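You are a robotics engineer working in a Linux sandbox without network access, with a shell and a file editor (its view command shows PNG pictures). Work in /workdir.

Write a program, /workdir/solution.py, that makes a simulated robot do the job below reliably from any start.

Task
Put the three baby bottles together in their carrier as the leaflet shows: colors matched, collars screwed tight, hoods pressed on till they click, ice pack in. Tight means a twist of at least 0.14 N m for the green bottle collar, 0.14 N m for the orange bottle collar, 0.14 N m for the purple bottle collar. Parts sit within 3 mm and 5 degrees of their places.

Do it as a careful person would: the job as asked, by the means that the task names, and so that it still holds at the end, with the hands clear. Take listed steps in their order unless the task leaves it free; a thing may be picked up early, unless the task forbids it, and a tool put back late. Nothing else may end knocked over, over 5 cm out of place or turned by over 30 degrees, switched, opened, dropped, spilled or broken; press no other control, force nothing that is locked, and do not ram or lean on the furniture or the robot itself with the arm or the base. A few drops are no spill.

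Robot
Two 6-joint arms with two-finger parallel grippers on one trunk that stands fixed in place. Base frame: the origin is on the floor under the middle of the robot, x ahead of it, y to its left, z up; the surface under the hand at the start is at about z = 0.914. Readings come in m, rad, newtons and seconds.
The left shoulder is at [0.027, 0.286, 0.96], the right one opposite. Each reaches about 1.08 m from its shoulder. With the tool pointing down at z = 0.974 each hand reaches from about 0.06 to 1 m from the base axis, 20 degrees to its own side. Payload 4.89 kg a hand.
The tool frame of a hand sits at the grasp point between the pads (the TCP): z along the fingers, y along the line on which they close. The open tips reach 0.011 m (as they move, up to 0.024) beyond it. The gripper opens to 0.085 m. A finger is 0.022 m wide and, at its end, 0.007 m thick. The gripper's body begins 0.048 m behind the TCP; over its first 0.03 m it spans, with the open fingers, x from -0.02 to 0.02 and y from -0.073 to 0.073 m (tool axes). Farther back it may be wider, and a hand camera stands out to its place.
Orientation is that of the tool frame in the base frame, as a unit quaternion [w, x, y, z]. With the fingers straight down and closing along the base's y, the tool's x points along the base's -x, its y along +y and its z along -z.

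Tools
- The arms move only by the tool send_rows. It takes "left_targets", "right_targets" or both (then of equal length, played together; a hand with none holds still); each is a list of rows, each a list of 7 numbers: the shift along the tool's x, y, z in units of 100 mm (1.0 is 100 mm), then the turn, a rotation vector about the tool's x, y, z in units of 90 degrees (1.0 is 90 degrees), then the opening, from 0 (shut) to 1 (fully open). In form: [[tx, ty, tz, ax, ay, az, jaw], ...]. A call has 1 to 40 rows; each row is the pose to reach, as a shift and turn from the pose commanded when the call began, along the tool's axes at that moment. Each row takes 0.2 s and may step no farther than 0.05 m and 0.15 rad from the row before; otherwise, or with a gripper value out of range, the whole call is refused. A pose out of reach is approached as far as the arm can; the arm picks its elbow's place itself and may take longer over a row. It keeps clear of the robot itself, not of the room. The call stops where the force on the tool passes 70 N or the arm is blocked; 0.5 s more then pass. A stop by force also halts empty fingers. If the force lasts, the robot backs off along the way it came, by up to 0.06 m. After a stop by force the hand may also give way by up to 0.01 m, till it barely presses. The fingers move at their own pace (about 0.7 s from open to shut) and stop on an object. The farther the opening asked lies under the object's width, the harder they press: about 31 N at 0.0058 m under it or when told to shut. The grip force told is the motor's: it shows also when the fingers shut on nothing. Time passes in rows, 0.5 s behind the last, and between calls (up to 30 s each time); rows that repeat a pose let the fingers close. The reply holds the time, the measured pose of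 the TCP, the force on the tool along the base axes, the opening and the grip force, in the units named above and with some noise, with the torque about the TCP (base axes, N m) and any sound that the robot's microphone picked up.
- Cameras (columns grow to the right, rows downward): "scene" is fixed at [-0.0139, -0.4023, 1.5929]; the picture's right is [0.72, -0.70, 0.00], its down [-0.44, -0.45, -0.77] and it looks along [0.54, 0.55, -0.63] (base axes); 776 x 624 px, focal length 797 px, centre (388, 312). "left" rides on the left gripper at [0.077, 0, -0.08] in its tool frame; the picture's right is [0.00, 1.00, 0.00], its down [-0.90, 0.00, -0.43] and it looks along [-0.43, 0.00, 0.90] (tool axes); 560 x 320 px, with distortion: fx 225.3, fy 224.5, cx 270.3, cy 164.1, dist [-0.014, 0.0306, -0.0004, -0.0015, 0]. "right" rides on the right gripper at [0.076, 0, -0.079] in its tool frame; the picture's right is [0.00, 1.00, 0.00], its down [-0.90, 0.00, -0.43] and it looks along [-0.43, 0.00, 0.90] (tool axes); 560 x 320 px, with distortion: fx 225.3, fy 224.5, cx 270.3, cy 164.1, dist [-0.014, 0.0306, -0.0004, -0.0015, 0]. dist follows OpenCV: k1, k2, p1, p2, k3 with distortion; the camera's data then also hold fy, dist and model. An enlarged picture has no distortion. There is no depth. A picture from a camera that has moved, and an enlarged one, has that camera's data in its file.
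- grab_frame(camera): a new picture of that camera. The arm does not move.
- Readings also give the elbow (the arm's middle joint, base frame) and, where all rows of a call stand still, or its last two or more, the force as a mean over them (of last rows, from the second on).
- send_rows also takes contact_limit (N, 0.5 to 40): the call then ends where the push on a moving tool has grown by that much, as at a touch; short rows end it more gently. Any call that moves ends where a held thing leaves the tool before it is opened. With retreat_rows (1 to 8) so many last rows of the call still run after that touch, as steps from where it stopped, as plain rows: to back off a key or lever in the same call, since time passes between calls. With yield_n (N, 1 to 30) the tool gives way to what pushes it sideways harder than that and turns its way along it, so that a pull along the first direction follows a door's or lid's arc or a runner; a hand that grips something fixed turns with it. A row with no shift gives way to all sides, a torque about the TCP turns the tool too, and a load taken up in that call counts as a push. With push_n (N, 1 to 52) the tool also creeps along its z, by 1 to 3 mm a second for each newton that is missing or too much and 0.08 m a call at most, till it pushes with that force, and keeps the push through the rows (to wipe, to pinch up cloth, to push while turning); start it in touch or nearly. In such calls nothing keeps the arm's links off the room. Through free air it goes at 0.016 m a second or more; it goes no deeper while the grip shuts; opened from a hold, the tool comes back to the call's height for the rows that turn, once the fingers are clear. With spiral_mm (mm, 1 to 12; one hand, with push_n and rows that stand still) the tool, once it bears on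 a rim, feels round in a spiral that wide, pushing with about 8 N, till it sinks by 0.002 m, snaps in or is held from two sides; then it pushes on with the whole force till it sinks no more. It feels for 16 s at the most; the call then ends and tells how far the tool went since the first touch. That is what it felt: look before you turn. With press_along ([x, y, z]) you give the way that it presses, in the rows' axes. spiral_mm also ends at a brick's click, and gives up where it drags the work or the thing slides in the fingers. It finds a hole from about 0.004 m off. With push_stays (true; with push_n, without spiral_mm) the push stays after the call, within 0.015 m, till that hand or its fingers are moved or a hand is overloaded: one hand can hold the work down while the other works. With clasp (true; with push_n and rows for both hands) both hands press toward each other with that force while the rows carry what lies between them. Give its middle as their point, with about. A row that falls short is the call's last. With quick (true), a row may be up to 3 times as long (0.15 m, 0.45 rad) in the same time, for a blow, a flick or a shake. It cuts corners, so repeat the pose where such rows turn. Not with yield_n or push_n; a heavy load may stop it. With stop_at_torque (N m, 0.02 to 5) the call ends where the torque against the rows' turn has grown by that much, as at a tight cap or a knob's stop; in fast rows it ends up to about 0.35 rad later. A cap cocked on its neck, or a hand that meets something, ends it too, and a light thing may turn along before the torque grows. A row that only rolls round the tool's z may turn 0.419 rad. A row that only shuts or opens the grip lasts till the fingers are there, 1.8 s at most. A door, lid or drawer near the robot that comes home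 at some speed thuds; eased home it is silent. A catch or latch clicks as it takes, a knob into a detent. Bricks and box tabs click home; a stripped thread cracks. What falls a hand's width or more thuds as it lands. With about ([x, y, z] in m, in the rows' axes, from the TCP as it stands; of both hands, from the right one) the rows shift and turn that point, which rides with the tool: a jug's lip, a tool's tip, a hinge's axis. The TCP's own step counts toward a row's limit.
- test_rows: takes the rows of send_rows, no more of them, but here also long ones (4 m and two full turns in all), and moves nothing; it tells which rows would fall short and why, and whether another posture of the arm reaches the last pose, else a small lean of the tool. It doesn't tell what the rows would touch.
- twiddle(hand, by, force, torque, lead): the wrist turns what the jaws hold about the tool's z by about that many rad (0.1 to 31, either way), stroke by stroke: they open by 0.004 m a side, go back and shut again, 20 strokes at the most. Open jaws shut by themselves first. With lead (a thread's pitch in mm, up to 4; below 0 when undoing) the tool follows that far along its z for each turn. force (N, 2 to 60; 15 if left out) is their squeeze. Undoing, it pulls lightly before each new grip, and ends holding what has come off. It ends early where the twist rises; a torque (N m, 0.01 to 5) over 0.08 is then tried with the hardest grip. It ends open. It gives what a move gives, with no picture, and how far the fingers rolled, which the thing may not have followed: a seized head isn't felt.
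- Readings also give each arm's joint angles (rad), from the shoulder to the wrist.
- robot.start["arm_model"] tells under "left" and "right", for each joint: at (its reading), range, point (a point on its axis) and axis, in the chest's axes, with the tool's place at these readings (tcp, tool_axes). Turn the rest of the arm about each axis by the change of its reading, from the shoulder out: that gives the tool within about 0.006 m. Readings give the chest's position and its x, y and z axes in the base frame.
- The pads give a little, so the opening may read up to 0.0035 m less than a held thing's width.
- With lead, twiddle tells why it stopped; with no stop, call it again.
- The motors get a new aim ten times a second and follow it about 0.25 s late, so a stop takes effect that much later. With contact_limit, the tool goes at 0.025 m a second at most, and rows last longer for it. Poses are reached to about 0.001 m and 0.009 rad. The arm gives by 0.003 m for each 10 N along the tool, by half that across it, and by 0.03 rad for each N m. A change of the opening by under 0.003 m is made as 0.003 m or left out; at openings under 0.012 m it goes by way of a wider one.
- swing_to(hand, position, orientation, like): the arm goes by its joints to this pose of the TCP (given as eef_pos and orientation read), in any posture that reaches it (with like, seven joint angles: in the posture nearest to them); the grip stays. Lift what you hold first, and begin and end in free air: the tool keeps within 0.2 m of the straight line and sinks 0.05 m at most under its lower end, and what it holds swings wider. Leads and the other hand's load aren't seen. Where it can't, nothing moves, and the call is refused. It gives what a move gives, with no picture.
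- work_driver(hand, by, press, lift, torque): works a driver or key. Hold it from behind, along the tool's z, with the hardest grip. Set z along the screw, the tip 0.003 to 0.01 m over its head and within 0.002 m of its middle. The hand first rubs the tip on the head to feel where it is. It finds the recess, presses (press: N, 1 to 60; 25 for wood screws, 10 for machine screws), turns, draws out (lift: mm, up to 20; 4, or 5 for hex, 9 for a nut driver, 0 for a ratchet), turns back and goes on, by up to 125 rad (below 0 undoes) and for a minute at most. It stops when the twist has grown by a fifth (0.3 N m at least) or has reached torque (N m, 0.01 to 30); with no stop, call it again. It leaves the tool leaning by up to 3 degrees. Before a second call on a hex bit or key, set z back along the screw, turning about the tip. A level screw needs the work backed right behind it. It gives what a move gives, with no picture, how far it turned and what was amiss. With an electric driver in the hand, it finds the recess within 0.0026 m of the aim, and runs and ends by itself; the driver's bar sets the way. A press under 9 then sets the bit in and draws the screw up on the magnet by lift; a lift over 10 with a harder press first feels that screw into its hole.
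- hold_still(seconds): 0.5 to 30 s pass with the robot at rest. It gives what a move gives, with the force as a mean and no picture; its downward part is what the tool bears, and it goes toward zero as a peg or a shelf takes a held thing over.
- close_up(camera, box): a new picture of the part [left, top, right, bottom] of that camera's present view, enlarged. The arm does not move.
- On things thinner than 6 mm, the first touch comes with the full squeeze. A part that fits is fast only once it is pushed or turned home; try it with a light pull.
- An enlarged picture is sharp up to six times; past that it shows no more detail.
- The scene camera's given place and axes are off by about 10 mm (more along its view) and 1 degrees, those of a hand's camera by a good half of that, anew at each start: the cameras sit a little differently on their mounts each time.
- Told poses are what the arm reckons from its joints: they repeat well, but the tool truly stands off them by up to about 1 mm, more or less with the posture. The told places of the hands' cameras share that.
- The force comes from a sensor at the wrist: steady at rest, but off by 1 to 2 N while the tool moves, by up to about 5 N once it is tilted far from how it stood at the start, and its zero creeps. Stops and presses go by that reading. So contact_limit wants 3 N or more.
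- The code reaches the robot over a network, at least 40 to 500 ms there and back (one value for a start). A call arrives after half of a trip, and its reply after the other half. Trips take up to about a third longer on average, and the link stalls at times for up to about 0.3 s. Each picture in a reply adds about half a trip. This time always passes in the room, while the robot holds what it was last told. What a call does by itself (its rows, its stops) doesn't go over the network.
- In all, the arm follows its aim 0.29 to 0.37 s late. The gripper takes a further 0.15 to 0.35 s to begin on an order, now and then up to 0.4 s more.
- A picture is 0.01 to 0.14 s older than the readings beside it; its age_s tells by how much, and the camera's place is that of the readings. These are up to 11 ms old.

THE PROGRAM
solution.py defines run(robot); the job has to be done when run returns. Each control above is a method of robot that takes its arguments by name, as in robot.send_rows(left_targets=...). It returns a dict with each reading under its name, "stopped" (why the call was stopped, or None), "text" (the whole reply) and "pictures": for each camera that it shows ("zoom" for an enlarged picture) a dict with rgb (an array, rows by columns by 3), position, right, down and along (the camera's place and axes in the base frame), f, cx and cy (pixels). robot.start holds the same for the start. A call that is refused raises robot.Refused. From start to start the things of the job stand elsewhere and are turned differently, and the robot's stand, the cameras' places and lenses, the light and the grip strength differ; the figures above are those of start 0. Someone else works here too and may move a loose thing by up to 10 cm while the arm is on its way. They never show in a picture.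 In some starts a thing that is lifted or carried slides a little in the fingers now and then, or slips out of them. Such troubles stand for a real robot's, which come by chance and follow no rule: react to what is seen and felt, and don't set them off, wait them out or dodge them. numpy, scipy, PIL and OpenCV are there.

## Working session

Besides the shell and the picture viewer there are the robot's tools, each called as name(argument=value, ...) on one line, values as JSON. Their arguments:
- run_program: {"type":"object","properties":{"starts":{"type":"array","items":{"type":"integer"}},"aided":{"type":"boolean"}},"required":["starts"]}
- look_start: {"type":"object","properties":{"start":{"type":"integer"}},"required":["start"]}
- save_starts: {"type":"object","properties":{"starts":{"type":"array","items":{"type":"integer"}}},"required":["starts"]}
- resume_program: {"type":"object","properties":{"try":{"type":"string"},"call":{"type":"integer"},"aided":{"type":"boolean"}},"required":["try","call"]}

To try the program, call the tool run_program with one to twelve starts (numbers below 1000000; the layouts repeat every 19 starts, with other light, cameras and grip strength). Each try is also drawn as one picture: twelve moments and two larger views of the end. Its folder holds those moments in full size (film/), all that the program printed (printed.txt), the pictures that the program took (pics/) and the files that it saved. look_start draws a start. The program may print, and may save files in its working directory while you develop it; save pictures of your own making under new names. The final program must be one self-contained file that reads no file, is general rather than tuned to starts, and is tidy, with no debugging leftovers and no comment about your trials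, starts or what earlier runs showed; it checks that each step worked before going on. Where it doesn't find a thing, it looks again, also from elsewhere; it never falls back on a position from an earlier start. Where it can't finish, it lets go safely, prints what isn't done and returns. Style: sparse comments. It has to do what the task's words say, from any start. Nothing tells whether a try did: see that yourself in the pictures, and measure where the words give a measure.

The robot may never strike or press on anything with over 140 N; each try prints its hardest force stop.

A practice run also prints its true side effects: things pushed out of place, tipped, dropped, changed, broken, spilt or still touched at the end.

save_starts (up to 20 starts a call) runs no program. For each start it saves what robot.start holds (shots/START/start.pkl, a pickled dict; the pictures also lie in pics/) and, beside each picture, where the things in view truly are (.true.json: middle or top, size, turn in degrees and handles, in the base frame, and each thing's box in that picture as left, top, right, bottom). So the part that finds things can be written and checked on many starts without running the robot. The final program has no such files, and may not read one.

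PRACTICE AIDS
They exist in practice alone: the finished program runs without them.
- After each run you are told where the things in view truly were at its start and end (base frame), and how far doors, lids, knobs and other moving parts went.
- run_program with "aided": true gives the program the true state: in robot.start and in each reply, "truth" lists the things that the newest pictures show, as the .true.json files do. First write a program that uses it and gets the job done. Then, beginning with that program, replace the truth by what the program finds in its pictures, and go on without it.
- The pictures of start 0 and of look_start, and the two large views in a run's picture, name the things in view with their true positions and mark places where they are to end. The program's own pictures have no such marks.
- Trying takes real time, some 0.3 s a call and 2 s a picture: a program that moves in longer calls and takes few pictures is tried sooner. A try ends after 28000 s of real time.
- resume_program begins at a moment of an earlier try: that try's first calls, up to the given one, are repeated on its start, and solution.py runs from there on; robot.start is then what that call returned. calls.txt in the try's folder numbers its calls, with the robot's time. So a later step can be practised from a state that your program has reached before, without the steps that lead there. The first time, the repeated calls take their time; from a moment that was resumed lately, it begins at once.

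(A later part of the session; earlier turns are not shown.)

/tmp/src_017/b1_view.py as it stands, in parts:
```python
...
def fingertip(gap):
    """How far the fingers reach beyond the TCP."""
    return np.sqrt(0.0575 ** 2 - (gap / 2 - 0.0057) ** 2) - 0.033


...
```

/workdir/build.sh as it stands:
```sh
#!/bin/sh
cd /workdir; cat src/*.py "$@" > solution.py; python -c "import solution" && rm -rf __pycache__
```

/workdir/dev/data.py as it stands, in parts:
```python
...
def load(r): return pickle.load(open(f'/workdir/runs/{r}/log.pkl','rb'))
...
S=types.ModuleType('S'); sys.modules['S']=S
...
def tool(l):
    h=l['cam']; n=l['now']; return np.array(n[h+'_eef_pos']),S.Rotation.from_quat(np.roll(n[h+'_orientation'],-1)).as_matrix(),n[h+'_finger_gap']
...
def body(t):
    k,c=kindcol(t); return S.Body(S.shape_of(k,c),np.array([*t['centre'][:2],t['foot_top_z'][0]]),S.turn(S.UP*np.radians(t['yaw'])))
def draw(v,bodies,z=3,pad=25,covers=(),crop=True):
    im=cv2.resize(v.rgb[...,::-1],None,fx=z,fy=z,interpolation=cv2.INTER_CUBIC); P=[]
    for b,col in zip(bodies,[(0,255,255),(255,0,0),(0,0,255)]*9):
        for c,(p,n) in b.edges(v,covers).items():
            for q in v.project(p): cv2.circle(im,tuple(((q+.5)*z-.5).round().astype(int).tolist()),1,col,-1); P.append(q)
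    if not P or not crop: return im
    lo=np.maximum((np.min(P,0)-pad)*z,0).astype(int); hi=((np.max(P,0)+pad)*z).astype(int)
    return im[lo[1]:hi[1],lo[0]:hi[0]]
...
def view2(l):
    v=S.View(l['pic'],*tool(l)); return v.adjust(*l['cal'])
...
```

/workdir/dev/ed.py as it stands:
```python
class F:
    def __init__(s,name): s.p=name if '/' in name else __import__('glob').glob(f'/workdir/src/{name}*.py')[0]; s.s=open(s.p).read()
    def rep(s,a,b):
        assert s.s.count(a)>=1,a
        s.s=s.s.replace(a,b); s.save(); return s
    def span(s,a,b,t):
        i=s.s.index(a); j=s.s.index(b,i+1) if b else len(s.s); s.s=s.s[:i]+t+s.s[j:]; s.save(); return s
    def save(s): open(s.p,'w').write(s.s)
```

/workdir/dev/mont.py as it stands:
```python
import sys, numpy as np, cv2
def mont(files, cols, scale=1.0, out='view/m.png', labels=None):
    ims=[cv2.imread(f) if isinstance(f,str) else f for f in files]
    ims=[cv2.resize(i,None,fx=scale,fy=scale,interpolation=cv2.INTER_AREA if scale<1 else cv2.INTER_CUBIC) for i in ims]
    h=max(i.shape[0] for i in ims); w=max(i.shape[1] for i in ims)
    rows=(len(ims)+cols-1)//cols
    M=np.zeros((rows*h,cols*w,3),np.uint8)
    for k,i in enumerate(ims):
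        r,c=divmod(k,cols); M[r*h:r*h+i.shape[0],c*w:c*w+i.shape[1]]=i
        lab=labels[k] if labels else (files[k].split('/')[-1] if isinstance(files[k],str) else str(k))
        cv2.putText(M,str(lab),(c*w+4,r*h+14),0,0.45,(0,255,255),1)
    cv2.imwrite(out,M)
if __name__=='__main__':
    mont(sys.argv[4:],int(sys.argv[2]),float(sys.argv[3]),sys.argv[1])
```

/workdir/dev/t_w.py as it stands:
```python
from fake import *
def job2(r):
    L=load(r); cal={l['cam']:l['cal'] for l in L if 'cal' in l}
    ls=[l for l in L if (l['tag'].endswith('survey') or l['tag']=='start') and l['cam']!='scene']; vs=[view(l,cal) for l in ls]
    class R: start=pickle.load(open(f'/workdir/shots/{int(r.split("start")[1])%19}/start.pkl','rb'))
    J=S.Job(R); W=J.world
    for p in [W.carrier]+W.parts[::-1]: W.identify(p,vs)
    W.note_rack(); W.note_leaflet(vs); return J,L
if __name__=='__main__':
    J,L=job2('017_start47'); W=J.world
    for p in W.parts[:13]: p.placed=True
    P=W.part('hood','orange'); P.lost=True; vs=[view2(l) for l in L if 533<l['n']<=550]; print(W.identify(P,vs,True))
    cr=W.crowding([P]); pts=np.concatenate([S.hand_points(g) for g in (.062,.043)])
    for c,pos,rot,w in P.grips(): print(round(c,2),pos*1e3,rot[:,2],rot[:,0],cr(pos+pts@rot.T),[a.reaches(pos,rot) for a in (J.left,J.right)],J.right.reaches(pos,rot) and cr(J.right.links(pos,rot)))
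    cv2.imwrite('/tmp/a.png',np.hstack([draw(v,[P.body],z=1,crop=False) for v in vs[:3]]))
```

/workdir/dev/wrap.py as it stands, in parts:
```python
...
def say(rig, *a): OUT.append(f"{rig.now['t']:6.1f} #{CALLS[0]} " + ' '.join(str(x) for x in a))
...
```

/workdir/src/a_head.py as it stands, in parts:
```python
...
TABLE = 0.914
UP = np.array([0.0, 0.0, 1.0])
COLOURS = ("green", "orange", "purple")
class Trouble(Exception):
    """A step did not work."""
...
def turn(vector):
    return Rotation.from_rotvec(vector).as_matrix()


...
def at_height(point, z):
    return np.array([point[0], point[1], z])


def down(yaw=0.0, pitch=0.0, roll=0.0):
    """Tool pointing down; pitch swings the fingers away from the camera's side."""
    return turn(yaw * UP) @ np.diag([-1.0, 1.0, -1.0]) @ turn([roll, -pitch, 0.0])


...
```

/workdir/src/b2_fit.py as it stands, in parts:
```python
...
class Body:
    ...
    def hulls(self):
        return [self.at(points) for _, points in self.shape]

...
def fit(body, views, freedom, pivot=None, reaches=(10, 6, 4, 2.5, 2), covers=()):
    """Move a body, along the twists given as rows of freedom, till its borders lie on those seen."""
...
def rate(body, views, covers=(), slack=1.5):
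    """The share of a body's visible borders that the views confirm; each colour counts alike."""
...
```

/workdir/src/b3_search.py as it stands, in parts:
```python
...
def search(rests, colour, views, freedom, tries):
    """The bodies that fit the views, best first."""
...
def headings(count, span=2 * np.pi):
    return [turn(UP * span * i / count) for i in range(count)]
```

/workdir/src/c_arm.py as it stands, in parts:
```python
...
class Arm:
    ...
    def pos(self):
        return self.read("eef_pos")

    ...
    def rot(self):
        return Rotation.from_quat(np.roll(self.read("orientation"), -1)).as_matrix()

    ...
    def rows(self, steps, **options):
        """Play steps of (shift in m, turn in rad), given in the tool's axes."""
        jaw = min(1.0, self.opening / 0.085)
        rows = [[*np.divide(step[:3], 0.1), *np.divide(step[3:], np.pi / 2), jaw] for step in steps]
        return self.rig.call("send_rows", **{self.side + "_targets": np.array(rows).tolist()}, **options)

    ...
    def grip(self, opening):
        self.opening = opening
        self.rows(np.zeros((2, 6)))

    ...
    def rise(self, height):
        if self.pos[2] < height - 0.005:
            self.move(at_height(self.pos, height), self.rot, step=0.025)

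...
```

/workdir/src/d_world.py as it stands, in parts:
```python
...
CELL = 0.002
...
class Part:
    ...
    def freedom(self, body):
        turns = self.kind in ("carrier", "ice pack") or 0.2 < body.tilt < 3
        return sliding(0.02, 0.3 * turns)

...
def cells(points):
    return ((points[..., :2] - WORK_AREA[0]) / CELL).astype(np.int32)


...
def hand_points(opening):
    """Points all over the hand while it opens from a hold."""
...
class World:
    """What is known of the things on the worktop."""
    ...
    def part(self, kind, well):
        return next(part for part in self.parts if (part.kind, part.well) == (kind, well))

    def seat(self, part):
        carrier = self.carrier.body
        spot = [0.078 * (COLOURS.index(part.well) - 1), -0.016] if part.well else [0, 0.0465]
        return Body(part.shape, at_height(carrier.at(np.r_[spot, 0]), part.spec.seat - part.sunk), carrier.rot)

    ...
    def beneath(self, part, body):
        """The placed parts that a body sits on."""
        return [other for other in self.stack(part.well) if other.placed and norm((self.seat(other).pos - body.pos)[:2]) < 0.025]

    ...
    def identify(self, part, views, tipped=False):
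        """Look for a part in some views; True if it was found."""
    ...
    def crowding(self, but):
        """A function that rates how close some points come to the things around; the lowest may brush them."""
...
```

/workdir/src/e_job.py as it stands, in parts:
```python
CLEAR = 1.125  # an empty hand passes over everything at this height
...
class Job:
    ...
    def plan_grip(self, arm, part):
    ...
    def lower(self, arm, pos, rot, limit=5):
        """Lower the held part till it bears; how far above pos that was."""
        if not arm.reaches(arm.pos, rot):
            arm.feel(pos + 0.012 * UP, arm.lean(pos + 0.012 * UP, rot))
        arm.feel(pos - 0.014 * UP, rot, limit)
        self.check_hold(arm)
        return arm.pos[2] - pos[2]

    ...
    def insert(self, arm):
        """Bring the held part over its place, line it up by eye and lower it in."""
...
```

View /tmp/a.png

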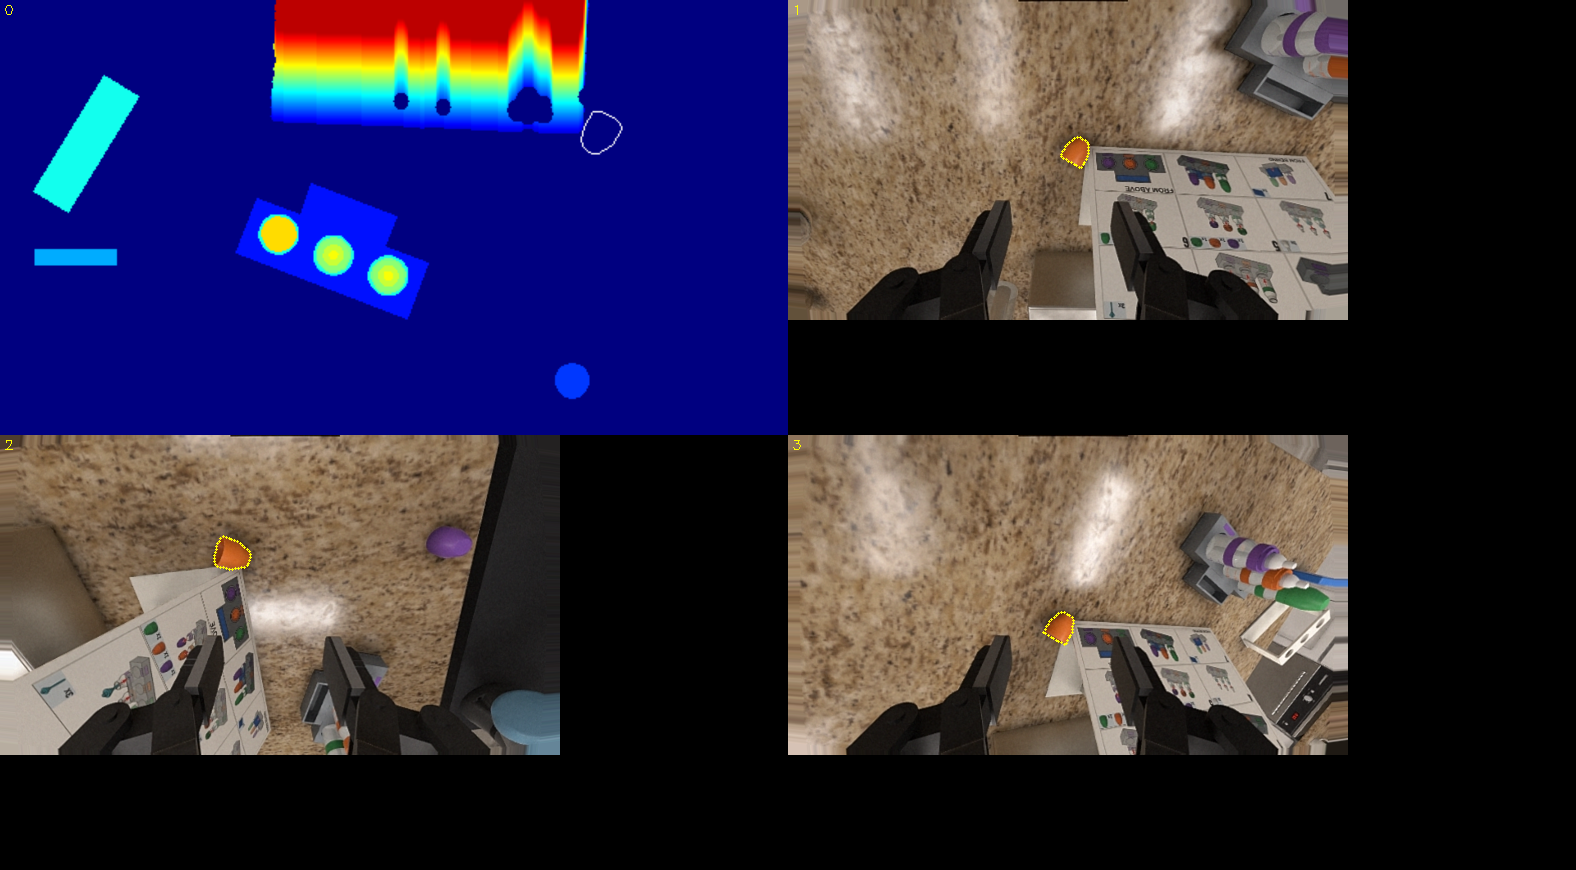

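```bash
cd /workdir && cat > /tmp/e.py <<'EOF'
import sys; sys.path.insert(0,'/workdir/dev')
from ed import F
d=F('d_')
d.rep('''            patch = labels == 1 + np.argmax(stats[1:, cv2.CC_STAT_AREA])
            self.leaflet[patch] = TABLE + np.minimum(0.02 + 1.8 * CELL * np.cumsum(patch, 1), 0.24)[patch]
''','''            patch = self.plane[labels == 1 + np.argmax(stats[1:, cv2.CC_STAT_AREA])]
            cv2.fillConvexPoly(self.leaflet, cv2.convexHull(cells(patch)), 1.0)
            self.leaflet *= TABLE + np.minimum(0.02 + 1.8 * CELL * np.cumsum(self.leaflet, 1), 0.24)
''')
d.rep('''                yield cost, point - (fingertip(width) - bite) * rot[:, 2], rot, width

    def pack_grips''','''                yield cost, point - (fingertip(width) - bite) * rot[:, 2], rot, width
        if body.tilt > 1 and self.kind != "vent":
            yield from self.pinches()

    def pinches(self):
        """Holds that only serve to lift it out of a tight spot."""
        points = np.concatenate(self.body.hulls())
        tips = max(points[:, 2].min() + 0.003, points[:, 2].max() - 0.036)
        for heading in headings(24):
            low, high = (points @ heading).min(0), (points @ heading).max(0)
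            width = high[1] - low[1]
            if width < 0.075:
                yield 10, at_height(heading @ (low + high) / 2, tips + fingertip(width)), heading @ down(), width

    def pack_grips''')
d.rep('''        return [(cost, turn(sign * tilt * closing) @ UP) for cost, tilt in tilts for sign in (1, -1)]
''','''        return [(cost, turn(sign * tilt * closing) @ UP) for cost, tilt in tilts for sign in (1, -1)] + [(8, self.body.rot[2])]
''')
c=F('c_')
c.rep("        self.now = robot.start\n","        self.now = robot.start\n        self.clicked = False\n")
c.rep("            self.now = reply\n","            self.now = reply\n            self.clicked |= bool(re.search(\"heard:.*(snap|click)\", reply[\"text\"]))\n")
e=F('e_')
e.rep('''        clicked = any(re.search("snap|click", arm.rows(np.zeros((8, 6)), push_n=force)["text"]) for force in (20, 35, 50))
        arm.rise(CLEAR)
        if not clicked:
''','''        for force in (20, 35, 50):
            arm.rows(np.zeros((8, 6)), push_n=force)
            if self.rig.clicked:
                break
        arm.rise(CLEAR)
        if not self.rig.clicked:
''')
e.rep("            short = self.lower(arm, pos, rot)\n            if short > slack:","            self.rig.clicked = False\n            short = self.lower(arm, pos, rot)\n            if short > slack:")
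EOF
python /tmp/e.py && ./build.sh dev/wrap.py; cd dev; cat > /tmp/t.py <<'EOF'
import sys; sys.path.insert(0,'/workdir/dev')
from t_w import *
J,L=job2('017_start47'); W=J.world
for p in W.parts[:13]: p.placed=True
P=W.part('hood','orange'); P.lost=True; vs=[view2(l) for l in L if 533<l['n']<=550]; print(W.identify(P,vs,True)); t0=time.time()
g=J.plan_grip(J.right,P); print(g[0]*1e3,g[1],g[2:],time.time()-t0); print(W.crowding([P])(g[0]+S.hand_points(g[2])@g[1].T))
for r,n in (('017_start42',584),('017_start45',554)):
    J,L=job2(r); W=J.world
    for p in W.parts[:14]: p.placed=True
    for p in W.parts[9:12]: p.sunk=.005
    P=W.part('hood','purple'); P.body=W.seat(P); P.lost=True; t0=time.time()
    print(W.identify(P,[view2(l) for l in L if l['n']>n][:5],True),np.degrees(P.body.tilt),P.body.score,time.time()-t0)
    g=J.plan_grip(J.right,P); print(g[0]*1e3,g[1][:,2],g[2:],P.body.rot[:,2],time.time()-t0); print(W.crowding([P]+W.beneath(P,P.body))(g[0]+S.hand_points(g[2])@g[1].T))
EOF
python /tmp/t.py
```

```text
True
[ 683.31 -168.12  948.3 ] [[-0.71 -0.71  0.  ]
 [-0.71  0.71  0.  ]
 [ 0.    0.   -1.  ]] (np.float64(0.07141035034219566), np.float64(0.05641035034219566)) 0.06764674186706543
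0.3
True 26.679001221457558 0.6596401 1.0934491157531738
[ 524.46  106.13 1065.08] [-0.47 -0.14 -0.87] (0.062, 0.043) [0.41 0.19 0.89] 1.2135570049285889
0.0
True 10.653865141223049 0.659338 1.5290091037750244
[ 546.01   91.08 1061.96] [-0.06 -0.08 -1.  ] (0.062, 0.043) [0.11 0.15 0.98] 1.6561174392700195
0.0
```

```bash
cd /workdir && cat > dev/drop.py <<'EOF'
_take, _rise = Job.take, Arm.rise
DROP = {}
def take(self, part):
    if not DROP:
        rng = np.random.default_rng(int(abs(self.world.carrier.body.pos[0]) * 1e6))
        for k in ('bottle', 'vent', 'nipple', 'collar', 'hood'): DROP[(k, COLOURS[rng.integers(3)])] = True
        DROP[('ice pack', '')] = True
    return _take(self, part)
def rise(self, h):
    _rise(self, h)
    if self.held is not None and DROP.get((self.part.kind, self.part.well)):
        DROP[(self.part.kind, self.part.well)] = False
        o = self.opening; say(self.rig, '   DROPPING', self.part); self.grip(0.07); self.opening = o
        raise Trouble('dropped on purpose')
Job.take, Arm.rise = take, rise
EOF
./build.sh dev/wrap.py dev/drop.py
```

```text
(no output)
```

run_program(starts=[49,50,51,52,53,54], aided=true)

```text
start 49: the program ran to its end; ended at 1512 s after 887 calls; force stops 0; side effects: tb ice on the floor; picture: runs/018_start49/film.png
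truly, at the start (base frame, m): bottle carrier middle [0.488, 0.202, 0.932], turned -94.0 degrees; green travel bottle middle [0.647, 0.297, 0.969], turned -109.0 degrees; vent tube middle [0.49, 0.495, 0.977], turned -78.0 degrees; bottle nipple middle [0.397, 0.006, 0.934], turned -98.0 degrees; orange travel bottle middle [0.624, 0.374, 0.969], turned -89.0 degrees; vent tube middle [0.543, 0.506, 0.977], turned -78.0 degrees; bottle nipple middle [0.534, 0.001, 0.934], turned -126.0 degrees; purple travel bottle middle [0.4, 0.422, 0.969], turned -100.0 degrees; vent tube middle [0.597, 0.517, 0.977], turned -78.0 degrees; bottle nipple middle [0.636, 0.002, 0.934], turned -111.0 degrees; ice pack middle [0.405, 0.56, 0.951], turned -83.0 degrees; green bottle collar middle [0.636, -0.113, 0.924], turned -69.0 degrees; green bottle hood middle [0.545, -0.224, 0.937], turned -93.0 degrees; orange bottle collar middle [0.435, -0.092, 0.924], turned -97.0 degrees; orange bottle hood middle [0.649, -0.205, 0.937], turned -126.0 degrees; purple bottle collar middle [0.531, -0.119, 0.924], turned -77.0 degrees
truly, at the end (base frame, m): bottle carrier middle [0.488, 0.202, 0.932], turned -94.0 degrees; green travel bottle middle [0.476, 0.28, 0.975], turned -93.0 degrees; vent tube middle [0.464, 0.124, 0.994], turned -99.0 degrees; orange travel bottle middle [0.47, 0.203, 0.975], turned -61.0 degrees; vent tube middle [0.469, 0.203, 0.994], turned -80.0 degrees; purple travel bottle middle [0.464, 0.125, 0.975], turned -76.0 degrees; vent tube middle [0.476, 0.279, 0.994], turned -97.0 degrees; green bottle collar middle [0.476, 0.28, 1.03], turned -76.0 degrees; green bottle hood middle [0.476, 0.28, 1.058], turned -100.0 degrees; orange bottle collar middle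 [0.47, 0.203, 1.03], turned -104.0 degrees; orange bottle hood middle [0.47, 0.203, 1.058], turned -134.0 degrees; purple bottle collar middle [0.464, 0.125, 1.03], turned -87.0 degrees; purple bottle hood middle [0.464, 0.125, 1.058], turned -110.0 degrees; vent drying stand middle [0.543, 0.506, 0.963], turned -78.0 degrees
green bottle: dropped on purpose
orange vent: dropped on purpose
purple nipple: dropped on purpose
purple collar: dropped on purpose
purple hood: dropped on purpose
ice pack: dropped on purpose
Not done: ice pack (the ice pack was not found)
real 2080 cpu 33 sim 1512.3 calls 887

start 50: the program ran to its end; ended at 1404 s after 885 calls; force stops 0; side effects: tb ice on the floor; picture: runs/018_start50/film.png
truly, at the start (base frame, m): bottle carrier middle [0.567, 0.202, 0.932], turned -80.0 degrees; green travel bottle middle [0.537, 0.398, 0.969], turned -90.0 degrees; vent tube middle [0.509, 0.486, 0.977], turned -92.0 degrees; bottle nipple middle [0.406, -0.005, 0.934], turned -54.0 degrees; orange travel bottle middle [0.698, 0.385, 0.969], turned -102.0 degrees; vent tube middle [0.564, 0.484, 0.977], turned -92.0 degrees; bottle nipple middle [0.542, 0.0, 0.934], turned -88.0 degrees; purple travel bottle middle [0.43, 0.313, 0.969], turned -105.0 degrees; vent tube middle [0.619, 0.483, 0.977], turned -92.0 degrees; bottle nipple middle [0.597, 0.008, 0.934], turned -85.0 degrees; ice pack middle [0.404, 0.544, 0.951], turned -78.0 degrees; green bottle collar middle [0.627, -0.118, 0.924], turned -102.0 degrees; green bottle hood middle [0.538, -0.179, 0.937], turned -113.0 degrees; orange bottle collar middle [0.34, -0.054, 0.924], turned -100.0 degrees; orange bottle hood middle [0.65, -0.206, 0.937],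 turned -83.0 degrees; purple bottle collar middle [0.556, -0.081, 0.924], turned -87.0 degrees
truly, at the end (base frame, m): bottle carrier middle [0.567, 0.202, 0.932], turned -80.0 degrees; green travel bottle middle [0.537, 0.275, 0.975], turned -30.0 degrees; vent tube middle [0.562, 0.121, 0.994], turned -98.0 degrees; orange travel bottle middle [0.55, 0.198, 0.975], turned -153.0 degrees; vent tube middle [0.551, 0.198, 0.994], turned -98.0 degrees; purple travel bottle middle [0.563, 0.121, 0.975], turned -154.0 degrees; vent tube middle [0.537, 0.275, 0.994], turned -100.0 degrees; ice pack middle [0.377, 0.719, 0.01], turned -4.0 degrees; green bottle collar middle [0.537, 0.275, 1.03], turned -60.0 degrees; green bottle hood middle [0.537, 0.275, 1.058], turned -103.0 degrees; orange bottle collar middle [0.55, 0.198, 1.03], turned -91.0 degrees; orange bottle hood middle [0.55, 0.198, 1.058], turned -72.0 degrees; purple bottle collar middle [0.563, 0.121, 1.03], turned -83.0 degrees; purple bottle hood middle [0.563, 0.121, 1.058], turned -65.0 degrees; vent drying stand middle [0.563, 0.484, 0.963], turned -91.0 degrees
orange bottle: dropped on purpose
purple vent: dropped on purpose
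orange nipple: dropped on purpose
green collar: dropped on purpose
purple hood: dropped on purpose
ice pack: dropped on purpose
Not done: ice pack (the ice pack was not found)
real 1944 cpu 32 sim 1403.7 calls 885

start 51: the program ran to its end; ended at 1573 s after 1022 calls; force stops 0; side effects: tb ice is still touched; picture: runs/018_start51/film.png
truly, at the start (base frame, m): bottle carrier middle [0.56, 0.172, 0.932], turned -105.0 degrees; green travel bottle middle [0.418, 0.312, 0.969], turned -90.0 degrees; vent tube middle [0.504, 0.491, 0.977], turned -84.0 degrees; bottle nipple middle [0.428, -0.022, 0.934], turned -78.0 degrees; orange travel bottle middle [0.601, 0.384, 0.969], turned -79.0 degrees; vent tube middle [0.558, 0.496, 0.977], turned -84.0 degrees; bottle nipple middle [0.543, -0.059, 0.934], turned -99.0 degrees; purple travel bottle middle [0.477, 0.39, 0.969], turned -114.0 degrees; vent tube middle [0.613, 0.502, 0.977], turned -84.0 degrees; bottle nipple middle [0.568, -0.002, 0.934], turned -81.0 degrees; ice pack middle [0.365, 0.517, 0.951], turned -98.0 degrees; green bottle collar middle [0.697, -0.015, 0.924], turned -118.0 degrees; green bottle hood middle [0.521, -0.209, 0.937], turned -111.0 degrees; orange bottle collar middle [0.34, 0.025, 0.924], turned -101.0 degrees; orange bottle hood middle [0.714, -0.171, 0.937], turned -69.0 degrees; purple bottle collar middle [0.476, -0.09, 0.924], turned -125.0 degrees
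truly, at the end (base frame, m): bottle carrier middle [0.56, 0.174, 0.932], turned -105.0 degrees; green travel bottle middle [0.564, 0.253, 0.975], turned -93.0 degrees; vent tube middle [0.523, 0.104, 0.994], turned -98.0 degrees; orange travel bottle middle [0.544, 0.179, 0.975], turned -148.0 degrees; vent tube middle [0.544, 0.179, 0.994], turned -111.0 degrees; purple travel bottle middle [0.523, 0.103, 0.975], turned 178.0 degrees; vent tube middle [0.564, 0.253, 0.994], turned -103.0 degrees; ice pack middle [0.096, -0.033, 0.177], turned 88.0 degrees; green bottle collar middle [0.564, 0.253, 1.03], turned -114.0 degrees; green bottle hood middle [0.564, 0.253, 1.058], turned -125.0 degrees; orange bottle collar middle [0.544, 0.179, 1.03], turned -119.0 degrees; orange bottle hood middle [0.544, 0.179, 1.058], turned 58.0 degrees; purple bottle collar middle [0.523, 0.103, 1.03], turned -143.0 degrees; purple bottle hood middle [0.523, 0.103, 1.058], turned -99.0 degrees; vent drying stand middle [0.558, 0.496, 0.963], turned -84.0 degrees
orange bottle: dropped on purpose
purple vent: dropped on purpose
orange nipple: dropped on purpose
purple collar: dropped on purpose
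orange hood: dropped on purpose
ice pack: dropped on purpose
Not done: ice pack (the ice pack was not found)
real 2153 cpu 41 sim 1572.5 calls 1022

start 52: the program ran to its end; ended at 4305 s after 2401 calls; force stops 0; side effects: tb ice on the floor; picture: runs/018_start52/film.png
truly, at the start (base frame, m): bottle carrier middle [0.537, 0.2, 0.932], turned -74.0 degrees; green travel bottle middle [0.535, 0.398, 0.969], turned -76.0 degrees; vent tube middle [0.594, 0.512, 0.977], turned -75.0 degrees; bottle nipple middle [0.342, 0.076, 0.934], turned -117.0 degrees; orange travel bottle middle [0.678, 0.393, 0.969], turned -65.0 degrees; vent tube middle [0.647, 0.526, 0.977], turned -75.0 degrees; bottle nipple middle [0.419, 0.008, 0.934], turned -84.0 degrees; purple travel bottle middle [0.447, 0.407, 0.969], turned -118.0 degrees; vent tube middle [0.7, 0.54, 0.977], turned -75.0 degrees; bottle nipple middle [0.619, -0.027, 0.934], turned -96.0 degrees; ice pack middle [0.377, 0.401, 0.951], turned -88.0 degrees; green bottle collar middle [0.644, -0.101, 0.924], turned -68.0 degrees; green bottle hood middle [0.511, -0.161, 0.937], turned -86.0 degrees; orange bottle collar middle [0.354, -0.006, 0.924], turned -113.0 degrees; orange bottle hood middle [0.668, -0.187, 0.937], turned -114.0 degrees; purple bottle collar middle [0.486, -0.078, 0.924], turned -81.0 degrees
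truly, at the end (base frame, m): bottle carrier middle [0.537, 0.2, 0.932], turned -74.0 degrees; green travel bottle middle [0.5, 0.27, 0.975], turned -62.0 degrees; vent tube middle [0.542, 0.12, 0.994], turned -70.0 degrees; bottle nipple middle [0.368, 0.195, 0.925], turned 131.0 degrees; orange travel bottle middle [0.52, 0.197, 0.975], turned -107.0 degrees; vent tube middle [0.52, 0.196, 0.994], turned -77.0 degrees; purple travel bottle middle [0.542, 0.12, 0.975], turned -146.0 degrees; vent tube middle [0.501, 0.27, 0.994], turned -70.0 degrees; bottle nipple middle [0.52, 0.196, 1.052], turned -95.0 degrees; ice pack middle [1.376, 1.683, 0.01], turned 169.0 degrees; green bottle collar middle [0.5, 0.27, 1.03], turned -74.0 degrees; green bottle hood middle [0.5, 0.27, 1.058], turned -70.0 degrees; orange bottle collar middle [0.52, 0.197, 1.03], turned -92.0 degrees; orange bottle hood middle [0.606, -0.484, 0.937], turned -172.0 degrees; purple bottle collar middle [0.486, -0.078, 0.924], turned -81.0 degrees; purple bottle hood middle [0.438, -0.171, 0.937], turned -87.0 degrees
green bottle: dropped on purpose
purple vent: dropped on purpose
purple nipple: dropped on purpose
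purple nipple: the purple nipple could not be gripped
purple nipple: the purple nipple could not be gripped
purple nipple: the purple nipple could not be gripped
purple nipple: the purple nipple could not be gripped
purple nipple: the purple nipple could not be gripped
purple nipple: the purple nipple could not be gripped
purple nipple: the purple nipple could not be gripped
purple nipple: the purple nipple could not be gripped
purple nipple: the purple nipple could not be gripped
purple nipple: the purple nipple could not be gripped
purple nipple: the purple nipple could not be gripped
orange collar: dropped on purpose
orange hood: dropped on purpose
ice pack: dropped on purpose
Not done: purple nipple (it could not be put in its place)
Not done: purple collar (not reached)
Not done: orange hood (the orange hood was not found)
Not done: purple hood (not reached)
Not done: ice pack (the ice pack was not found)
real 4406 cpu 164 sim 4304.9 calls 2401

start 53: the program ran to its end; ended at 1542 s after 996 calls; force stops 0; side effects: tb ice on the floor; picture: runs/018_start53/film.png
truly, at the start (base frame, m): bottle carrier middle [0.493, 0.161, 0.932], turned -113.0 degrees; green travel bottle middle [0.507, 0.402, 0.969], turned -73.0 degrees; vent tube middle [0.619, 0.519, 0.977], turned -110.0 degrees; bottle nipple middle [0.427, -0.025, 0.934], turned -106.0 degrees; orange travel bottle middle [0.711, 0.325, 0.969], turned -68.0 degrees; vent tube middle [0.67, 0.501, 0.977], turned -110.0 degrees; bottle nipple middle [0.493, -0.011, 0.934], turned -82.0 degrees; purple travel bottle middle [0.377, 0.405, 0.969], turned -129.0 degrees; vent tube middle [0.722, 0.482, 0.977], turned -110.0 degrees; bottle nipple middle [0.623, -0.011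, 0.934], turned -85.0 degrees; ice pack middle [0.46, 0.535, 0.951], turned -87.0 degrees; green bottle collar middle [0.631, -0.076, 0.924], turned -90.0 degrees; green bottle hood middle [0.545, -0.164, 0.937], turned -91.0 degrees; orange bottle collar middle [0.451, -0.102, 0.924], turned -60.0 degrees; orange bottle hood middle [0.607, -0.222, 0.937], turned -95.0 degrees; purple bottle collar middle [0.535, -0.089, 0.924], turned -102.0 degrees
truly, at the end (base frame, m): bottle carrier middle [0.493, 0.16, 0.932], turned -113.0 degrees; green travel bottle middle [0.507, 0.238, 0.975], turned -108.0 degrees; vent tube middle [0.507, 0.238, 0.994], turned -144.0 degrees; orange travel bottle middle [0.477, 0.166, 0.975], turned -148.0 degrees; vent tube middle [0.446, 0.095, 0.994], turned -145.0 degrees; purple travel bottle middle [0.446, 0.095, 0.975], turned 153.0 degrees; vent tube middle [0.477, 0.166, 0.994], turned -106.0 degrees; green bottle collar middle [0.507, 0.238, 1.03], turned -111.0 degrees; green bottle hood middle [0.507, 0.238, 1.058], turned 39.0 degrees; orange bottle collar middle [0.477, 0.166, 1.03], turned 47.0 degrees; orange bottle hood middle [0.477, 0.166, 1.058], turned -119.0 degrees; purple bottle collar middle [0.446, 0.095, 1.03], turned -78.0 degrees; purple bottle hood middle [0.446, 0.095, 1.058], turned -96.0 degrees; vent drying stand middle [0.67, 0.499, 0.963], turned -110.0 degrees
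orange bottle: dropped on purpose
orange vent: dropped on purpose
purple nipple: dropped on purpose
orange collar: dropped on purpose
green hood: dropped on purpose
ice pack: dropped on purpose
Not done: ice pack (the ice pack was not found)
real 2095 cpu 38 sim 1541.8 calls 996

start 54: the program ran to its end; ended at 3696 s after 2178 calls; force stops 0; side effects: none; picture: runs/018_start54/film.png
truly, at the start (base frame, m): bottle carrier middle [0.558, 0.189, 0.932], turned -91.0 degrees; green travel bottle middle [0.436, 0.309, 0.969], turned -93.0 degrees; vent tube middle [0.492, 0.55, 0.977], turned -98.0 degrees; bottle nipple middle [0.343, 0.017, 0.934], turned -63.0 degrees; orange travel bottle middle [0.567, 0.429, 0.969], turned -94.0 degrees; vent tube middle [0.547, 0.543, 0.977], turned -98.0 degrees; bottle nipple middle [0.467, 0.008, 0.934], turned -90.0 degrees; purple travel bottle middle [0.419, 0.421, 0.969], turned -91.0 degrees; vent tube middle [0.601, 0.536, 0.977], turned -98.0 degrees; bottle nipple middle [0.686, -0.002, 0.934], turned -62.0 degrees; ice pack middle [0.394, 0.535, 0.951], turned -103.0 degrees; green bottle collar middle [0.602, -0.099, 0.924], turned -94.0 degrees; green bottle hood middle [0.532, -0.159, 0.937], turned -81.0 degrees; orange bottle collar middle [0.393, -0.085, 0.924], turned -85.0 degrees; orange bottle hood middle [0.724, -0.07, 0.937], turned -110.0 degrees; purple bottle collar middle [0.533, -0.075, 0.924], turned -84.0 degrees
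truly, at the end (base frame, m): bottle carrier middle [0.559, 0.189, 0.932], turned -91.0 degrees; green travel bottle middle [0.445, 0.131, 0.94], turned 142.0 degrees; vent tube middle [0.539, 0.11, 0.994], turned -97.0 degrees; bottle nipple middle [0.542, 0.189, 1.052], turned -78.0 degrees; orange travel bottle middle [0.542, 0.188, 0.975], turned -109.0 degrees; vent tube middle [0.542, 0.188, 0.994], turned -125.0 degrees; bottle nipple middle [0.467, 0.008, 0.934], turned -90.0 degrees; purple travel bottle middle [0.539, 0.111, 0.975], turned -54.0 degrees; vent tube middle [0.601, 0.536, 0.977], turned -98.0 degrees; ice pack middle [0.603, 0.187, 0.957], turned 89.0 degrees; green bottle collar middle [0.602, -0.099, 0.924], turned -94.0 degrees; green bottle hood middle [0.532, -0.159, 0.937], turned -81.0 degrees; orange bottle collar middle [0.542, 0.188, 1.03], turned -76.0 degrees; orange bottle hood middle [0.724, -0.07, 0.937], turned -110.0 degrees; purple bottle collar middle [0.539, 0.111, 1.03], turned -37.0 degrees; purple bottle hood middle [0.539, 0.111, 1.058], turned -113.0 degrees
green bottle: dropped on purpose
green bottle: the green bottle could not be gripped
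green bottle: the green bottle could not be gripped
green bottle: the green bottle could not be gripped
green bottle: the green bottle could not be gripped
green bottle: the green bottle could not be gripped
green bottle: the green bottle could not be gripped
green bottle: the green bottle could not be gripped
green bottle: the green bottle could not be gripped
green bottle: the green bottle could not be gripped
green bottle: the green bottle could not be gripped
green bottle: the green bottle could not be gripped
orange vent: dropped on purpose
orange collar: dropped on purpose
orange collar: the hand did not get round its bottle
orange collar: the hand did not get round its bottle
orange collar: the hand did not get round its bottle
orange collar: the hand did not get round its bottle
orange collar: the hand did not get round its bottle
orange collar: the hand did not get round its bottle
ice pack: dropped on purpose
Not done: green bottle (it could not be put in its place)
Not done: green vent (not reached)
Not done: green nipple (not reached)
Not done: green collar (not reached)
Not done: orange collar (it did not come tight)
Not done: green hood (not reached)
Not done: orange hood (not reached)
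real 3709 cpu 180 sim 3695.5 calls 2178
```

```bash
cd /workdir; for s in 49 50 51 52 53 54; do echo == $s; grep -A3 DROPPING runs/018_start$s/trace.txt | grep identify | cut -c1-150 | sed 's/  */ /g'; grep -c set_down runs/018_start$s/trace.txt; done; grep -A14 "DROPPING purple nip" runs/018_start52/trace.txt | cut -c1-170;  grep -A10 "DROPPING green bot" runs/018_start54/trace.txt | cut -c1-170; grep -h stroke runs/018_start49/trace.txt | cut -c1-150
```

```text
== 49
 99.4 #60 identify green bottle True [647.8 297.6 969.2] tilt 0 score 0.39 err [-0.2 0.6 0.3] true tilt 0
 285.8 #184 identify orange vent True [543.1 506.7 977.6] tilt 0 score 0.94 err [0.1 0.7 0.6] true tilt 0
 481.1 #311 identify purple nipple True [635.8 1.3 934.3] tilt 0 score 0.86 err [ 0.8 -0.7 0.3] true tilt 0
 802.0 #476 identify purple collar True [ 530.5 -120.5 924.2] tilt 0 score 0.85 err [-0.5 -0.5 0.2] true tilt 0
1211.1 #693 identify purple hood True [359.7 -60.3 937.2] tilt 0 score 0.94 
1308.5 #753 identify ice pack False False False
1329.9 #768 identify ice pack False False False
0
== 50
 122.2 #84 identify orange bottle True [698.7 382.9 969.2] tilt 0 score 0.25 err [ 0.7 -1.1 0.3] true tilt 0
 298.2 #210 identify purple vent True [509.3 484.1 977.6] tilt 0 score 0.93 err [ 0.3 -1.9 0.6] true tilt 0
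 408.8 #287 identify orange nipple True [542.4 -5.9 934.3] tilt 0 score 0.79 err [0.4 0.1 0.3] true tilt 0
 519.9 #363 identify green collar True [ 623. -132.4 924.2] tilt 0 score 0.81 err [-0. -0.4 0.2] true tilt 0
1131.1 #693 identify purple hood True [ 444.6 -177.6 937.2] tilt 0 score 0.90 err [-0.4 0.4 0.1] true tilt 0
1219.2 #751 identify ice pack False False False
1238.2 #766 identify ice pack False False False
0
== 51
 118.6 #85 identify orange bottle False False False
 137.8 #100 identify orange bottle True [600.8 383.5 969.2] tilt 0 score 0.34 err [-0.2 -0.5 0.3] true tilt 0
 308.4 #224 identify purple vent True [503.3 490.1 977.6] tilt 0 score 0.94 err [-0.7 -0.9 0.6] true tilt 0
 417.2 #303 identify orange nipple True [540.4 -58.1 934.3] tilt 0 score 0.72 err [0.4 0.9 0.3] true tilt 0
 761.2 #501 identify purple collar True [476.1 -87.1 924.2] tilt 0 score 0.87 err [0.1 0.9 0.2] true tilt 0
1088.1 #685 identify orange hood True [718.7 35.2 937.2] tilt 180 score 0.80 err [-0.3 0.2 0.1] true tilt 180
1392.3 #888 identify ice pack False False False
1411.3 #903 identify ice pack False False False
3
== 52
 108.7 #61 identify green bottle True [535. 398.5 969.2] tilt 0 score 0.32 err [0. 0.5 0.3] true tilt 0
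 351.3 #203 identify purple vent True [594. 511.9 977.6] tilt 0 score 0.94 err [-0. 0.9 0.6] true tilt 0
 515.8 #298 identify purple nipple True [368.4 194.6 924.9] tilt 109 score 0.81 err [ 0.4 -0.4 -0.1] true tilt 108
3455.1 #1942 identify orange collar True [352.9 -92.3 924.2] tilt 0 score 0.76 err [ 0.9 -1.3 0.2] true tilt 0
3804.8 #2107 identify orange hood False False False
3828.8 #2122 identify orange hood False False False
4078.9 #2267 identify ice pack False False False
0
== 53
 117.2 #81 identify orange bottle True [711.3 319.9 969.2] tilt 0 score 0.52 err [ 1.3 -3.1 0.3] true tilt 0
 254.3 #177 identify orange vent True [723.5 477.3 977.6] tilt 0 score 0.89 err [ 0.5 -2.7 0.6] true tilt 0
 428.9 #304 identify purple nipple True [621.1 -11.2 934.3] tilt 0 score 0.89 err [-0.9 -0.2 0.3] true tilt 0
 609.5 #412 identify orange collar True [639.4 -88.2 924.3] tilt 180 score 0.79 err [0.4 0.8 0.3] true tilt 180
1109.4 #702 identify green hood True [470.5 4.2 934.9] tilt 112 score 0.89 err [-1.5 0.2 -0.1] true tilt 112
1357.8 #862 identify ice pack False False False
1377.2 #877 identify ice pack False False False
3
== 54
 95.8 #57 identify green bottle True [413.9 234.6 940.1] tilt 90 score 0.63 err [-0.1 -1.4 0.1] true tilt 90
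2727.0 #1676 identify orange vent True [547.3 542.6 977.6] tilt 0 score 0.93 err [-0.7 -1.4 0.6] true tilt 0
2926.4 #1803 identify orange collar True [393.7 -85.5 924.2] tilt 0 score 0.76 err [0.7 0.5 0.2] true tilt 0
3519.9 #2076 identify ice pack True [416.5 216.3 923.6] tilt 90 score 0.79 err [ 1.5 -2.7 -0.4] true tilt 90
2
 489.0 #283    DROPPING purple nipple
 491.2 #284    ! send_rows rows<grip<rise None ['heard: thud, thud']
 515.8 #298 identify purple nipple True [368.4 194.6 924.9] tilt 109 score 0.81 err [ 0.4 -0.4 -0.1] true tilt 108
 532.1 #306 follow purple nipple shift 4.1 0.76 err [ 0.6  3.6 -0.1] true tilt 108
 540.3 #311 follow purple nipple shift None 0.76 err [ 0.6  3.6 -0.1] true tilt 108
 570.9 #329 identify purple nipple True [368.3 195.4 924.9] tilt 109 score 0.73 err [ 0.3  0.4 -0.1] true tilt 108
 582.8 #335 follow purple nipple shift 3.8 0.76 err [ 0.7  4.2 -0.1] true tilt 108
 591.0 #340 follow purple nipple shift None 0.76 err [ 0.7  4.2 -0.1] true tilt 108
 621.6 #358 identify purple nipple True [368.3 195.6 924.9] tilt 109 score 0.74 err [ 0.3  0.6 -0.1] true tilt 108
 633.5 #364 follow purple nipple shift 3.1 0.74 err [ 0.7  3.6 -0.1] true tilt 108
 641.7 #369 follow purple nipple shift None 0.74 err [ 0.7  3.6 -0.1] true tilt 108
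 672.1 #387 identify purple nipple True [368.3 195.6 924.9] tilt 109 score 0.73 err [ 0.3  0.6 -0.1] true tilt 108
 683.9 #393 follow purple nipple shift 3.3 0.75 err [ 0.7  3.8 -0.1] true tilt 108
 691.9 #398 follow purple nipple shift None 0.75 err [ 0.7  3.8 -0.1] true tilt 108
 722.4 #416 identify purple nipple True [368.2 195.5 924.9] tilt 109 score 0.74 err [ 0.2  0.5 -0.1] true tilt 108
  69.1 #39    DROPPING green bottle
  70.8 #40    ! send_rows rows<grip<rise None ['heard: thud']
  95.8 #57 identify green bottle True [413.9 234.6 940.1] tilt 90 score 0.63 err [-0.1 -1.4  0.1] true tilt 90
 107.2 #63 follow green bottle shift 7.6 0.53 err [1.9 5.6 0.1] true tilt 90
 112.1 #66 follow green bottle shift None 0.53 err [1.9 5.6 0.1] true tilt 90
 140.0 #84 identify green bottle True [413.6 235.  940.1] tilt 90 score 0.66 err [-0.4 -1.   0.1] true tilt 90
 151.3 #90 follow green bottle shift 6.5 0.54 err [1.4 5.2 0.1] true tilt 90
 157.2 #94 follow green bottle shift None 0.54 err [1.4 5.2 0.1] true tilt 90
 184.9 #112 identify green bottle True [413.7 235.  940.1] tilt 90 score 0.67 err [-0.3 -1.   0.1] true tilt 90
 196.4 #118 follow green bottle shift 6.3 0.53 err [1.2 5.1 0.1] true tilt 90
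 203.8 #123 follow green bottle shift None 0.53 err [1.2 5.1 0.1] true tilt 90
 581.2 #369 roll stroke 1.0435 0.02 j -2.50 
 607.3 #377 roll stroke 1.0428 0.03 j -2.49 
 627.0 #385 roll stroke 1.0457 -0.02 j 0.08 stopped in row 18 (left hand): the torque grew by the amount
 701.8 #426 roll stroke 1.0431 0.0 j -2.50 
 727.2 #434 roll stroke 1.0436 0.02 j -2.49 
 747.3 #442 roll stroke 1.045 -0.04 j 0.01 stopped in row 19 (left hand): the torque grew by the amount
 861.5 #508 roll stroke 1.0434 0.0 j 2.50 
 885.1 #514 roll stroke 1.0435 0.0 j 2.50 
 902.4 #520 roll stroke 1.0449 -0.03 j 0.01 stopped in row 18 (right hand): the torque grew by the amoun
```

```bash
cd /workdir/dev && cat > /tmp/t.py <<'EOF'
import sys; sys.path.insert(0,'/workdir/dev')
from data import *
ims=[]
for r,ns,nid,k,w in (('018_start52',(306,311),298,'nipple','purple'),('018_start54',(63,66),57,'bottle','green')):
    L=load(r); W=S.World(); P=W.part(k,w)
    W.identify(P,[view2(l) for l in L if l['n']<=nid and 'cal' in l][-5:],True)
    for n in ns:
        l=[l for l in L if l['n']==n][0]; v=view2(l); p,R,g=tool(l); print(l['cam'],p*1e3,R[:,2],R[:,0],l['cal'][0]*1e3,l['pic'].get('age_s'))
        f=S.fit(P.body,[v],P.freedom(P.body),P.body.middle); print(S.rate(P.body,[v]),f.score,(f.middle-P.body.middle)*1e3)
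        ims.append(draw(v,[P.body],z=2,crop=False)[:560,200:900])
mont(ims,2,out='/tmp/a.png')
EOF
python /tmp/t.py
```

```text
left [ 365.5  185.7 1010.7] [ 0.1   0.69 -0.72] [-0.11 -0.71 -0.69] [ 2.42 -3.68 -0.94 -9.51 -2.18  5.34] 0.05
0.37580335479959676 0.774489189740818 [0.34 4.45 0.  ]
left [367.1 189.1 940.2] [ 0.11  0.68 -0.72] [-0.11 -0.72 -0.69] [ 2.42 -3.68 -0.94 -9.51 -2.18  5.34] 0.051
0.1501398398835636 0.1830685686746465 [-4.18 -9.72  0.  ]
left [ 407.   214.5 1015. ] [ 0.2   0.68 -0.71] [-0.2  -0.68 -0.71] [-4.13  2.05  1.18  6.93 16.56 -7.62] 0.098
0.17956222931808158 0.5300209771477475 [1.78 7.46 0.  ]
left [409.4 219.6 944.4] [ 0.2   0.68 -0.71] [-0.2  -0.68 -0.71] [-4.13  2.05  1.18  6.93 16.56 -7.62] 0.098
0.11479413418404064 0.3448091470310488 [-2.23  8.18  0.  ]
```

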